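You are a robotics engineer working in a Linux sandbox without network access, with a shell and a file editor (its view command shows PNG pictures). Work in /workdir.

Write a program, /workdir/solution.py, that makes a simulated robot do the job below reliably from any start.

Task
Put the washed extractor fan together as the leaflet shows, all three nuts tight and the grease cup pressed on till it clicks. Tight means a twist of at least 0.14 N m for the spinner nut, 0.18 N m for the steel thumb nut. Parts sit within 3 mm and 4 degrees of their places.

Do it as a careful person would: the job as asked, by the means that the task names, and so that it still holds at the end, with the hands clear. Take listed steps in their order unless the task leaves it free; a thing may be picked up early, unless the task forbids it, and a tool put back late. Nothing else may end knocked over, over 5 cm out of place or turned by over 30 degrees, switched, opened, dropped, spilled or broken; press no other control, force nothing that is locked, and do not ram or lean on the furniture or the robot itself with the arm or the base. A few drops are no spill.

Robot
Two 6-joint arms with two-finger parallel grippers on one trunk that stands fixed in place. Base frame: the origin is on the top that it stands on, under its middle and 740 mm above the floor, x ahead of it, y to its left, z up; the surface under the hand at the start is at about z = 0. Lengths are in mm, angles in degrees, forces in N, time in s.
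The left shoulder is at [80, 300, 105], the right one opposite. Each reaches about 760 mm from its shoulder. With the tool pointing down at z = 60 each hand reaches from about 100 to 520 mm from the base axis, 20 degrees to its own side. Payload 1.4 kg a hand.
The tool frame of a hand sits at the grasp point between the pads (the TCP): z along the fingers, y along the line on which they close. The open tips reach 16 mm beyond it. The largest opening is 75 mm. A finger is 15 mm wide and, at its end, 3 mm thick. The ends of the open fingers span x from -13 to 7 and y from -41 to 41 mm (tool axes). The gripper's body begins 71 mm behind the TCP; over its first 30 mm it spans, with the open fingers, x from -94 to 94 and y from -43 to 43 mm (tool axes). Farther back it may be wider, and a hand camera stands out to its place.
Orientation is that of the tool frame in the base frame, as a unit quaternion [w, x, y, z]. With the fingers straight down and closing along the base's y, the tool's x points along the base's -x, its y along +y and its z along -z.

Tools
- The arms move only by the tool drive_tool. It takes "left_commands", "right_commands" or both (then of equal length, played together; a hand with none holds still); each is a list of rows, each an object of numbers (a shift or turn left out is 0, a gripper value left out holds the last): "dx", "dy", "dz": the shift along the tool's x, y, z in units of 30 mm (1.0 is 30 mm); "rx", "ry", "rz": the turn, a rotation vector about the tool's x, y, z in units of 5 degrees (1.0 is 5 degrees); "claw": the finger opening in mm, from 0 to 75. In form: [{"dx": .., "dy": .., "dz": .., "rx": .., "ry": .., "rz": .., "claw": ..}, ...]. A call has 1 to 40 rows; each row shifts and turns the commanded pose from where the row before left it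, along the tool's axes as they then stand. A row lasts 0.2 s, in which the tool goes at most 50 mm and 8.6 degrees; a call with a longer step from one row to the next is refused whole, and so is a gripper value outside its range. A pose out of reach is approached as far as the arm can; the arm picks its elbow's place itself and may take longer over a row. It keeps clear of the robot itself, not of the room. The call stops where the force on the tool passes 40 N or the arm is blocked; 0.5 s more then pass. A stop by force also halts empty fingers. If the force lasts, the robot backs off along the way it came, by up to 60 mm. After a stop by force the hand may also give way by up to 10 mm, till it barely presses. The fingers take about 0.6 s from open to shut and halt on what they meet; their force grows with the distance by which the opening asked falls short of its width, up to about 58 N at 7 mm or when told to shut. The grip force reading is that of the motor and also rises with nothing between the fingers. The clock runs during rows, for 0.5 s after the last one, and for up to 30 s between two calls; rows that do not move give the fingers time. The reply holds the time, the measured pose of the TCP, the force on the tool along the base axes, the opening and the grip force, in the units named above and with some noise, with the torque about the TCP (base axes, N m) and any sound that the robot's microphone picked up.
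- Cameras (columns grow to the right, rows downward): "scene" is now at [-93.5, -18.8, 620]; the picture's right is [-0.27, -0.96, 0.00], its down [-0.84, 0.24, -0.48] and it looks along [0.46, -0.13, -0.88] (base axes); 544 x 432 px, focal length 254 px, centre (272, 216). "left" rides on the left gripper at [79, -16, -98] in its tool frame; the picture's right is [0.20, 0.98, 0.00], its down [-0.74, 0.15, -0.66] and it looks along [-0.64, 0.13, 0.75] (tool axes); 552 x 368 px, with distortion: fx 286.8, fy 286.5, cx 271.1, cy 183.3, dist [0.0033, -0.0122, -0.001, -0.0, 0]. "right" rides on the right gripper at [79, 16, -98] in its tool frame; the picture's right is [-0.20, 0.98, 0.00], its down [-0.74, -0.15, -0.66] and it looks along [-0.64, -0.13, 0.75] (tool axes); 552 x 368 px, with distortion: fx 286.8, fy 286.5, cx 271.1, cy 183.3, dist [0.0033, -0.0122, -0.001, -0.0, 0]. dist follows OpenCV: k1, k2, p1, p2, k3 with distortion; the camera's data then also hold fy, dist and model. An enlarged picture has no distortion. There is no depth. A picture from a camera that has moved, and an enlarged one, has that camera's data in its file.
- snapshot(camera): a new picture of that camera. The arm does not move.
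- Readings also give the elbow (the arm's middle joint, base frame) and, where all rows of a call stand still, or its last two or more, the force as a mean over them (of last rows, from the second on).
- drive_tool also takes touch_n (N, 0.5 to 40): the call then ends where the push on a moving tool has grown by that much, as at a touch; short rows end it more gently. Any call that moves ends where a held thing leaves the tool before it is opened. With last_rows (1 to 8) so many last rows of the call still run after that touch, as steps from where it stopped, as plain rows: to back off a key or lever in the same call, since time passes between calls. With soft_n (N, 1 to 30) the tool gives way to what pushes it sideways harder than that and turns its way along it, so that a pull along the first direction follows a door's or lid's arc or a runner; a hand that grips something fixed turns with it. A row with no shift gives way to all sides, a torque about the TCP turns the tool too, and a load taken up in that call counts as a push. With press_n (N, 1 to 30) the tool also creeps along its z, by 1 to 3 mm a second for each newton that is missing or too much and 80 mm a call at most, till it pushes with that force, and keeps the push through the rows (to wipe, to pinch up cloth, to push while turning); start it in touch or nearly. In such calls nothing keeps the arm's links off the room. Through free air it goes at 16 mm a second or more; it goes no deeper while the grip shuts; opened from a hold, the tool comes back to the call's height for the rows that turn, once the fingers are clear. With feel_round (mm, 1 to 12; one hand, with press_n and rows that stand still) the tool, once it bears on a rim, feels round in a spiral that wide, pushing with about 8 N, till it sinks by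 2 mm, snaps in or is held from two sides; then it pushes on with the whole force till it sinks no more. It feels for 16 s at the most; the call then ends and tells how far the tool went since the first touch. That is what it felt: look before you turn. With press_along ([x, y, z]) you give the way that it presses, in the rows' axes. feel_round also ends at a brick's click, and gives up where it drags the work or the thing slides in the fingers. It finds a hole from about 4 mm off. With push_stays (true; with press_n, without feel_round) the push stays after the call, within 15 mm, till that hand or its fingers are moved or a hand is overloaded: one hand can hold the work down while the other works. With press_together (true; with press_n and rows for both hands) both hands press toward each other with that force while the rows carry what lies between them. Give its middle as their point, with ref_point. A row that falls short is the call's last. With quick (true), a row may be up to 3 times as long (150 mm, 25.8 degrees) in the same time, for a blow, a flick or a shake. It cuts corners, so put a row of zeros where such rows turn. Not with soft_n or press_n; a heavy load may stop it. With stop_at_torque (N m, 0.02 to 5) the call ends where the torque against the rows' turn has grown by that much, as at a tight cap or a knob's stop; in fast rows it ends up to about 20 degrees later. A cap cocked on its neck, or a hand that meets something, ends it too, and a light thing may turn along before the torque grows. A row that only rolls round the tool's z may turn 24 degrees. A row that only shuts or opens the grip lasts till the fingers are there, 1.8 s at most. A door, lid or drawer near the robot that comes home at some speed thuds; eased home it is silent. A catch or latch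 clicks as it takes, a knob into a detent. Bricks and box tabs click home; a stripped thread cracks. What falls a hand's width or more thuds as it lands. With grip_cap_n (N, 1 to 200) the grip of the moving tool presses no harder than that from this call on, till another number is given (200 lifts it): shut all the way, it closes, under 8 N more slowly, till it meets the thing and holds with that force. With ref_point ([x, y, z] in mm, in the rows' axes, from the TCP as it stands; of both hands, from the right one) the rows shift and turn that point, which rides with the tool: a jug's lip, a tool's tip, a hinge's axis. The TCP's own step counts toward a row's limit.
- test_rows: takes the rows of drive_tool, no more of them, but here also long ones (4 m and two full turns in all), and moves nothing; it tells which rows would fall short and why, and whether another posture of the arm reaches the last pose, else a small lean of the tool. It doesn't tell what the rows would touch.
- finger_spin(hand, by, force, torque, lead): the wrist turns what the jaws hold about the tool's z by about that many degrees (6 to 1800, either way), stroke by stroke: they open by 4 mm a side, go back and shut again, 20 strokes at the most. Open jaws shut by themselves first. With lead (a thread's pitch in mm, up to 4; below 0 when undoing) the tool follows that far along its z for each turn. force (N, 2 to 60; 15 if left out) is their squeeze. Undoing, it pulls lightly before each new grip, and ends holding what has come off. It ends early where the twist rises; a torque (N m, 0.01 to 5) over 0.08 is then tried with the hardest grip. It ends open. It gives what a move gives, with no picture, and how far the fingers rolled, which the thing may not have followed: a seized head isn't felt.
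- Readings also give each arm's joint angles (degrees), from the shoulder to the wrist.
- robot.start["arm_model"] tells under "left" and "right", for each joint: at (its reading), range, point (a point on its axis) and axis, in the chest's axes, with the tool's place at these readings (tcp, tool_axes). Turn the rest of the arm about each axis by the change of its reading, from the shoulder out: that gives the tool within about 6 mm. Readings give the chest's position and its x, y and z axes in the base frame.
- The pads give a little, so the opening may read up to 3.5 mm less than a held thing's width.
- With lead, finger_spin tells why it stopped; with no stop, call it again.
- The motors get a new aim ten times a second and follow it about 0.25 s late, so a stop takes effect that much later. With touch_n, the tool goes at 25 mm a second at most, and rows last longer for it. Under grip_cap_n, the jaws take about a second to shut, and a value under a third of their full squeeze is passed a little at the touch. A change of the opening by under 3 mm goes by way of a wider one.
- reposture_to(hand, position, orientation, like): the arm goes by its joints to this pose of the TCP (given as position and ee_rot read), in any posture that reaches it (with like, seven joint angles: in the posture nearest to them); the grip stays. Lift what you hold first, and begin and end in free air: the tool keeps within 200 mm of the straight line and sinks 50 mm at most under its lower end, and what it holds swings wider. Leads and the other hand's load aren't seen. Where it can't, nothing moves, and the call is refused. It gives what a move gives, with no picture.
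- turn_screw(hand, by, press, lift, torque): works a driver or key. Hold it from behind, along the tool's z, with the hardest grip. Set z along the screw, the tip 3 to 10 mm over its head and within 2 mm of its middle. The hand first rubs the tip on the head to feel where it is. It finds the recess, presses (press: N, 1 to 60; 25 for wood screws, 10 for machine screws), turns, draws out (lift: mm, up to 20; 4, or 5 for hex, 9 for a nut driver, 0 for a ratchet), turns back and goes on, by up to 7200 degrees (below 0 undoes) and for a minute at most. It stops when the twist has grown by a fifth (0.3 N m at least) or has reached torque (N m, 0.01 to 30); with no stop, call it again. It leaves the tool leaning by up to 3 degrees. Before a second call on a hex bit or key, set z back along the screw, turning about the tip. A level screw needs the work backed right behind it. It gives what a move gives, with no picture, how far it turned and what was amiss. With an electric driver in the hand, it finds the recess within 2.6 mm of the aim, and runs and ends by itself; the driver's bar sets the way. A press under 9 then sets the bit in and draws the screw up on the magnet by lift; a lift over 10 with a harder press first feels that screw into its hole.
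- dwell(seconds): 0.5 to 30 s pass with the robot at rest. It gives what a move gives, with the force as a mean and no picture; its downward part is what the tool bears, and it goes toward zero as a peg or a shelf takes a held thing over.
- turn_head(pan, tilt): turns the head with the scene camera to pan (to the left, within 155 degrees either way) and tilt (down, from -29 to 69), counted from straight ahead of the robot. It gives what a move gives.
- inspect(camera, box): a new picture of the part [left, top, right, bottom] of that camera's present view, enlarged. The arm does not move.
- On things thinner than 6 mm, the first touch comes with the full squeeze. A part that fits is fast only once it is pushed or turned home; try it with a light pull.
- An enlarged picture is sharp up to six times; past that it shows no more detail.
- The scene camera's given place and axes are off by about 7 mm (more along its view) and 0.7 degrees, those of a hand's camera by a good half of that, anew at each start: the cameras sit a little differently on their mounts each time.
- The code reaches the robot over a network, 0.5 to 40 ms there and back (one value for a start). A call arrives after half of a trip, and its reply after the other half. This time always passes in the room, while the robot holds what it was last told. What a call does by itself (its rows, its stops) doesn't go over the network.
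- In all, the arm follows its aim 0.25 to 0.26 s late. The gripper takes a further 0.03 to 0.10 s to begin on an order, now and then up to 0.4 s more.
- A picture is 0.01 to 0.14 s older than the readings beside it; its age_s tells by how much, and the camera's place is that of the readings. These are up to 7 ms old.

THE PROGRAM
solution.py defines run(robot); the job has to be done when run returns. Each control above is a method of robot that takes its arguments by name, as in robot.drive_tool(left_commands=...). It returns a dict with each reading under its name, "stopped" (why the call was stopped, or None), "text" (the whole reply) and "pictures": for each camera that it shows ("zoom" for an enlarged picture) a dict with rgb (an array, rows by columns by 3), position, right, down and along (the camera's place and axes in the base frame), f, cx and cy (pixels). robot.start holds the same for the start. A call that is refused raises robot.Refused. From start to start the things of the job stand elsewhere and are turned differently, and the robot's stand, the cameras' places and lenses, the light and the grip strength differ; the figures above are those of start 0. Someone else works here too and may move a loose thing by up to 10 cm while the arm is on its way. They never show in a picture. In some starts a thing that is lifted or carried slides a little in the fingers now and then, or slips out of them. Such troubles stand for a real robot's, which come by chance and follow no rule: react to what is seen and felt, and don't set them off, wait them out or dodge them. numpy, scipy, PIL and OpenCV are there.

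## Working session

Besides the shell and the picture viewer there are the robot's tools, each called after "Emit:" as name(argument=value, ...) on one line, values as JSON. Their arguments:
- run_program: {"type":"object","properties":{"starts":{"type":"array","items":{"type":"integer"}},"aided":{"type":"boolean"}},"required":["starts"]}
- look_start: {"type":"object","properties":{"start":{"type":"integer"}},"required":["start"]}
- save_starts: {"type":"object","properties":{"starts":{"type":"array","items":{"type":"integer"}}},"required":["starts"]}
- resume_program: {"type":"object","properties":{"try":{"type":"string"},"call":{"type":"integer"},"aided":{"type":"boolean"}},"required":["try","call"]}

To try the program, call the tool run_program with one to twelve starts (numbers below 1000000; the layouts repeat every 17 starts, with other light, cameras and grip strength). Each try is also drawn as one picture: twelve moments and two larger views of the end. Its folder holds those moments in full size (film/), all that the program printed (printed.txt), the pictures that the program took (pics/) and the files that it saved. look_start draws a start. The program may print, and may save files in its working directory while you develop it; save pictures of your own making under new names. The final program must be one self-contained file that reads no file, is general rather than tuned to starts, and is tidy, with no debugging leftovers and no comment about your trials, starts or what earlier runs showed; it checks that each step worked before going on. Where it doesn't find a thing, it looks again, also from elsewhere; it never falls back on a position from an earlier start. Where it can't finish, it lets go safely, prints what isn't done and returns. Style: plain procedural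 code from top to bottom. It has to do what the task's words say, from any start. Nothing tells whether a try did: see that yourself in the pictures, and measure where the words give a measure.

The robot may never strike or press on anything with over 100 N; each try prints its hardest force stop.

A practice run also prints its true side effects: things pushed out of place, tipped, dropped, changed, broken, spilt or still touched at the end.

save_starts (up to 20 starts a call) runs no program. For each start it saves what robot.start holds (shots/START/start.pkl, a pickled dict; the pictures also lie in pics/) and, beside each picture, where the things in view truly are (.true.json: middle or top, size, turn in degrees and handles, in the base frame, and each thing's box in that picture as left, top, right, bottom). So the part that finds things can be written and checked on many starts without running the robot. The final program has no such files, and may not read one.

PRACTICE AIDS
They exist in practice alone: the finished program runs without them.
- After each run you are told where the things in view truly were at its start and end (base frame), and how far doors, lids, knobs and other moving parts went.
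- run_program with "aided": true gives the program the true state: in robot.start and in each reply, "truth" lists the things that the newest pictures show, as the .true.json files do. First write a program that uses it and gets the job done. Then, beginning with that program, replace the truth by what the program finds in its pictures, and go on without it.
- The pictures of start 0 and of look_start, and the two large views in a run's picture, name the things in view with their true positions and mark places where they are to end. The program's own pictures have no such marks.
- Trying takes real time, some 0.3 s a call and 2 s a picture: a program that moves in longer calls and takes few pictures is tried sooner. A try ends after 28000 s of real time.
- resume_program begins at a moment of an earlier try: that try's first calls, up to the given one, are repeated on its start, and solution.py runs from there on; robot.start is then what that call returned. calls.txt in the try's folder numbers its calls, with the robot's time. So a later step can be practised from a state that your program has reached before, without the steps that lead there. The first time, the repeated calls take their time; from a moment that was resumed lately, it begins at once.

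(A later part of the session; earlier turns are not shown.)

```bash
cd /workdir; d=$(ls -d runs/* | tail -1); echo $d; cut -c1-230 $d/log.txt | grep -v '^left\|^chest'
```

```text
runs/014_start0
[178 320s] 25 -70.21
[180 328s]    at P[ 1.14 -0.68  1.23] z[-0.003, 0.0, 1.0] h124.6 F [0.5 0.8 0.8] M [-0.01  0.   -0.01] w 39.60 lag [ 0.24 -0.52  0.44  0.23 -0.26  0.47]
[181 329s]    at P[ 0.68 -1.06  0.98] z[-0.003, 0.002, 1.0] h125.0 F [ 0.1  0.  -0.4] M [ 0.    0.04 -0.04] w 29.20 lag [ 0.21 -0.4   0.26  0.23 -0.18  0.16]
[181 329s] 9.40
[182 340s]    at P[0.1  0.7  0.34] z[0.004, -0.0, 1.0] h-74.3 F [0.9 1.2 0.2] M [0.02 0.   0.02] w 29.20 lag [-0.15 -0.89  0.59 -0.06  0.28 -0.9 ]
[183 340s] truth (((253.00 -139.00 97.00) 148.00 0)) (((249.00 -136.00 70.00) 153.00 0)) (((253.00 -139.00 68.00) 16.00 0))
[185 348s]    at P[ 1.84 -0.62  1.02] z[-0.003, 0.002, 1.0] h124.6 F [0.9 1.1 0.6] M [-0.01  0.   -0.05] w 40.00 lag [ 0.24 -0.72  0.57  0.25 -0.16  0.46]
[186 350s]    at P[ 0.84 -1.21  1.22] z[-0.002, 0.002, 1.0] h125.3 F [1.4 1.  0.3] M [ 0.02  0.01 -0.01] w 29.20 lag [ 0.33 -0.38  0.3   0.14 -0.16 -0.24]
[186 350s] 11.50
[187 361s]    at P[0.04 1.23 0.42] z[0.004, -0.001, 1.0] h-74.3 F [1.1 1.4 0.7] M [-0.07  0.04  0.03] w 29.20 lag [-0.26 -0.88  0.6  -0.05  0.27 -0.8 ]
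[188 361s] truth (((253.00 -139.00 97.00) -52.00 0)) (((249.00 -136.00 70.00) 153.00 0)) (((253.00 -139.00 68.00) 16.00 0))
[190 369s]    at P[ 1.22 -1.63  1.04] z[-0.003, 0.002, 1.0] h124.7 F [ 1.5  0.3 -0.5] M [ 0.02  0.03 -0.04] w 40.00 lag [ 0.36 -0.49  0.36  0.21 -0.15  0.27]
[191 371s]    at P[ 1.01 -1.61  0.9 ] z[-0.002, 0.002, 1.0] h125.1 F [1.5 0.1 1.3] M [ 0.04  0.03 -0.02] w 29.60 lag [ 0.34 -0.41  0.25  0.22 -0.16 -0.13]
[191 371s] 12.50
[192 375s]    ! drive_tool stopped in row 8 (right hand): the torque grew by the amount asked; the commanded pose is now the measured one (stopped in row 8 (right hand): the torque grew by the amount asked; the commanded pose is n
[192 375s]    at P[-0.32 -0.72  0.84] z[0.003, 0.009, 1.0] h80.2 F [-0.2  0.9  0.5] M [-0.01 -0.1  -0.09] w 29.20 lag None
[193 375s] truth (((253.00 -139.00 97.00) -97.00 0)) (((249.00 -136.00 70.00) 153.00 0)) (((253.00 -139.00 68.00) 16.00 0))
[195 377s] SAVE seated real 236
[195 377s] time_s: 376.6
right_position: [254.3, -149.2, 106.1]
right_ee_rot: [0.026, 0.728, -0.685, -0.004]
right_wrist_force: [0.1, -0.3, -0.7]
right_mean force: [0.01, 0.11, 0.08]
right_wrist_torque: [0.05, -0.03, -0.01]
right_grip_width: 40.4
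right_grasp_force: 0.0
right_joint angles: [45.3, 3.1, 0.0, 106.1, 73.7, 89.7, -48.2]
right_elbow: [84.0, -276.0, 368.9]
right joints allow a turn about the tool's z of: [180.0, -70.0]
head pan, tilt: [0.1, 59.9]
[196 378s]    at P[-2.23  0.06  0.32] z[0.008, 0.003, 1.0] h65.3 F [-1.  -1.7  0.1] M [0.04 0.01 0.02] w 40.40 lag [-0.25  0.41 -0.64 -0.14  0.28 -0.37]
[197 379s]    at P[-0.42 -0.33  0.07] z[0.002, 0.004, 1.0] h65.3 F [-0.7 -0.3 -0.4] M [-0.1  -0.17  0.05] w 28.00 lag [-0.14  0.39 -0.64  0.18  0.49 -0.47]
[198 380s]    at P[-0.62 -0.54  0.16] z[0.004, 0.007, 1.0] h64.2 F [-1.2 -1.  -1.1] M [-0.01 -0.2   0.17] w 28.00 lag [-0.3   0.37 -0.64  0.18  0.58 -1.23]
[199 382s]    at P[-0.43 -0.35  0.13] z[0.002, 0.005, 1.0] h62.4 F [-1.6 -0.7 -0.6] M [-0.15  0.05  0.21] w 28.00 lag [-0.34  0.46 -0.72 -0.14  0.59 -1.38]
[200 383s]    at P[-0.25 -0.4   0.08] z[-0.0, 0.006, 1.0] h60.9 F [-1.  -0.8 -0.1] M [-0.11  0.02  0.22] w 28.00 lag [-0.43  0.55 -0.83  0.17  0.67 -1.82]
[201 384s]    at P[-0.52 -0.26  0.12] z[0.0, 0.005, 1.0] h59.0 F [-1.3 -0.3  0.5] M [-0.25 -0.11  0.21] w 28.00 lag [-0.45  0.6  -0.86  0.4   0.6  -1.87]
[202 386s]    at P[-0.65 -0.49  0.23] z[0.004, 0.008, 1.0] h56.7 F [-0.9 -1.4 -0.3] M [-0.06 -0.02  0.19] w 28.00 lag [-0.44  0.36 -0.62  0.13  0.69 -1.61]
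[203 386s] truth (((253.00 -139.00 97.00) -106.00 0)) (((249.00 -136.00 70.00) 153.00 0)) (((253.00 -139.00 68.00) 16.00 0))
[204 387s]    at P[-0.31  0.01  0.27] z[0.002, 0.006, 1.0] h55.1 F [-2.1  0.1  0.6] M [-0.18 -0.07  0.25] w 28.00 lag [-0.5   0.43 -0.65 -0.3   0.6  -1.95]
[205 388s]    at P[-0.2   0.    0.21] z[0.0, 0.005, 1.0] h53.0 F [-1.8 -0.1 -0.3] M [-0.23 -0.13  0.25] w 28.00 lag [-0.48  0.48 -0.71 -0.2   0.6  -1.88]
[206 390s]    at P[-0.33 -0.35  0.31] z[0.003, 0.008, 1.0] h50.8 F [-1.   0.1  0. ] M [-0.07  0.02  0.21] w 28.00 lag [-0.46  0.33 -0.56  0.07  0.69 -1.7 ]
[207 391s]    at P[-0.23  0.12  0.29] z[0.002, 0.004, 1.0] h49.3 F [-1.5 -0.4 -0.1] M [-0.11 -0.06  0.24] w 28.00 lag [-0.5   0.26 -0.63 -0.28  0.52 -2.13]
[208 392s]    at P[-0.25  0.07  0.31] z[0.003, 0.005, 1.0] h48.4 F [-1.9  1.2 -0.1] M [-0.14 -0.07  0.64] w 28.00 lag [-0.65  0.42 -0.64 -0.29  0.54 -3.06]
[209 392s] truth (((253.00 -139.00 97.00) -114.00 0)) (((249.00 -136.00 70.00) 153.00 0)) (((253.00 -139.00 68.00) 16.00 0))
[210 394s]    at P[-0.25  0.03  0.16] z[0.007, 0.007, 1.0] h48.0 F [ 0.1 -2.4 -0.2] M [0.16 0.16 0.8 ] w 28.00 lag [-0.86  0.26 -0.53 -0.53  0.53 -4.48]
[211 395s]    at P[-0.03  0.06  0.34] z[0.005, 0.005, 1.0] h47.6 F [-0.7 -0.2 -1.5] M [-0.12  0.12  0.98] w 28.00 lag [-1.06 -0.19 -0.66 -0.43  0.52 -5.9 ]
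[212 396s]    at P[-0.17  0.19  0.13] z[0.007, 0.002, 1.0] h46.6 F [-1.9  0.3 -0.6] M [-0.21 -0.1   1.07] w 28.00 lag [-1.13  0.05 -0.71 -0.41  0.34 -6.82]
[213 398s]    at P[0.14 0.31 0.2 ] z[0.004, 0.001, 1.0] h45.1 F [-1.3 -0.4 -0.7] M [-0.13 -0.09  1.12] w 28.40 lag [-1.21  0.35 -0.73 -0.31  0.27 -7.23]
[214 399s]    at P[0.78 0.48 0.35] z[0.002, 0.002, 1.0] h42.0 F [-0.4 -0.8  0.2] M [-0.05  0.11  0.94] w 28.40 lag [-1.1   0.35 -0.52 -0.29  0.35 -6.25]
[215 399s] truth (((253.00 -139.00 97.00) -114.00 0)) (((249.00 -136.00 70.00) 153.00 0)) (((253.00 -139.00 68.00) 16.00 0))
[216 400s]    at P[0.35 0.53 0.33] z[0.003, -0.0, 1.0] h39.8 F [-0.9 -0.7  0.3] M [-0.11  0.02  0.91] w 28.80 lag [-1.02  0.06 -0.57 -0.27  0.3  -6.07]
[217 402s]    at P[0.11 0.3  0.26] z[0.004, -0.001, 1.0] h37.0 F [-1.2 -0.1 -0.6] M [0.08 0.01 0.86] w 28.80 lag [-0.88 -0.06 -0.58 -0.21 -0.02 -5.47]
[218 403s]    at P[ 0.   -0.13  0.32] z[0.003, 0.001, 1.0] h35.4 F [-0.3 -1.7 -0.8] M [-0.08  0.09  0.81] w 28.80 lag [-0.95 -0.21 -0.62 -0.15 -0.33 -5.79]
[219 404s]    at P[-0.3  -0.31  0.31] z[0.003, 0.001, 1.0] h32.8 F [-0.8 -0.6 -0.5] M [-0.09 -0.03  0.81] w 28.80 lag [-0.85 -0.2  -0.65 -0.12 -0.21 -5.29]
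[220 406s]    at P[-0.64 -0.36  0.43] z[0.003, 0.004, 1.0] h30.6 F [-2.  -1.  -1.5] M [-0.04  0.01  0.78] w 28.80 lag [-0.92 -0.13 -0.64 -0.13  0.02 -5.01]
[221 406s] truth (((253.00 -139.00 97.00) -114.00 0)) (((249.00 -136.00 70.00) 153.00 0)) (((253.00 -139.00 68.00) 16.00 0))
[222 407s]    at P[-0.39  0.09  0.41] z[0.002, 0.001, 1.0] h28.1 F [-0.3 -1.4  0.1] M [0.13 0.25 0.63] w 28.80 lag [-0.84 -0.11 -0.6  -0.25  0.38 -4.61]
[223 408s]    at P[-0.41  0.25  0.48] z[0.002, -0.001, 1.0] h26.0 F [-0.2 -1.5 -0.9] M [0.13 0.28 0.63] w 28.80 lag [-0.8  -0.21 -0.57 -0.07  0.3  -4.53]
[224 410s]    at P[-0.03  0.27  0.46] z[0.001, -0.003, 1.0] h23.9 F [-0.8 -0.1 -0.1] M [0.03 0.13 0.61] w 28.40 lag [-0.71 -0.36 -0.56  0.24 -0.04 -4.53]
[225 411s]    at P[0.16 0.08 0.4 ] z[-0.001, 0.0, 1.0] h22.0 F [ 0.9 -0.5 -0.2] M [0.05 0.12 0.61] w 28.40 lag [-0.8  -0.48 -0.56  0.46 -0.31 -4.54]
[226 412s]    at P[0.38 0.05 0.42] z[-0.002, -0.0, 1.0] h20.3 F [ 0.3 -0.3 -1.2] M [-0.09  0.08  0.71] w 28.40 lag [-0.81 -0.52 -0.51  0.48 -0.04 -4.85]
[227 412s] truth (((253.00 -139.00 97.00) -114.00 0)) (((249.00 -136.00 70.00) 153.00 0)) (((253.00 -139.00 68.00) 16.00 0))
[228 414s]    at P[0.45 0.24 0.43] z[-0.002, 0.0, 1.0] h19.1 F [ 1.2 -0.2 -0.9] M [0.06 0.09 0.78] w 28.40 lag [-0.97 -0.57 -0.45  0.48  0.21 -5.47]
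[229 415s]    at P[1.18 0.21 0.22] z[-0.003, -0.0, 1.0] h17.5 F [ 0.  -0.5 -0.1] M [-0.03 -0.08  0.86] w 28.40 lag [-0.97 -0.72  0.01  0.54  0.42 -5.88]
[230 416s]    at P[0.59 0.09 0.2 ] z[-0.002, -0.003, 1.0] h15.1 F [1.2 1.6 2.3] M [-0.04  0.    0.83] w 28.40 lag [-0.82 -0.61  0.49  0.57  0.25 -5.6 ]
[231 418s]    at P[ 0.45 -0.16  0.18] z[-0.006, -0.003, 1.0] h13.5 F [1.7 1.  1.5] M [-0.02  0.03  0.86] w 28.40 lag [-0.9  -0.39  0.27  0.77 -0.15 -5.91]
[232 419s]    at P[-0.17 -0.14  0.15] z[-0.003, 0.0, 1.0] h12.2 F [-0.6 -0.3 -2.5] M [0.07 0.03 0.88] w 28.40 lag [-1.1  -0.51 -0.22  0.6  -0.03 -6.43]
[233 419s] truth (((253.00 -139.00 97.00) -114.00 0)) (((249.00 -136.00 70.00) 153.00 0)) (((253.00 -139.00 68.00) 16.00 0))
```

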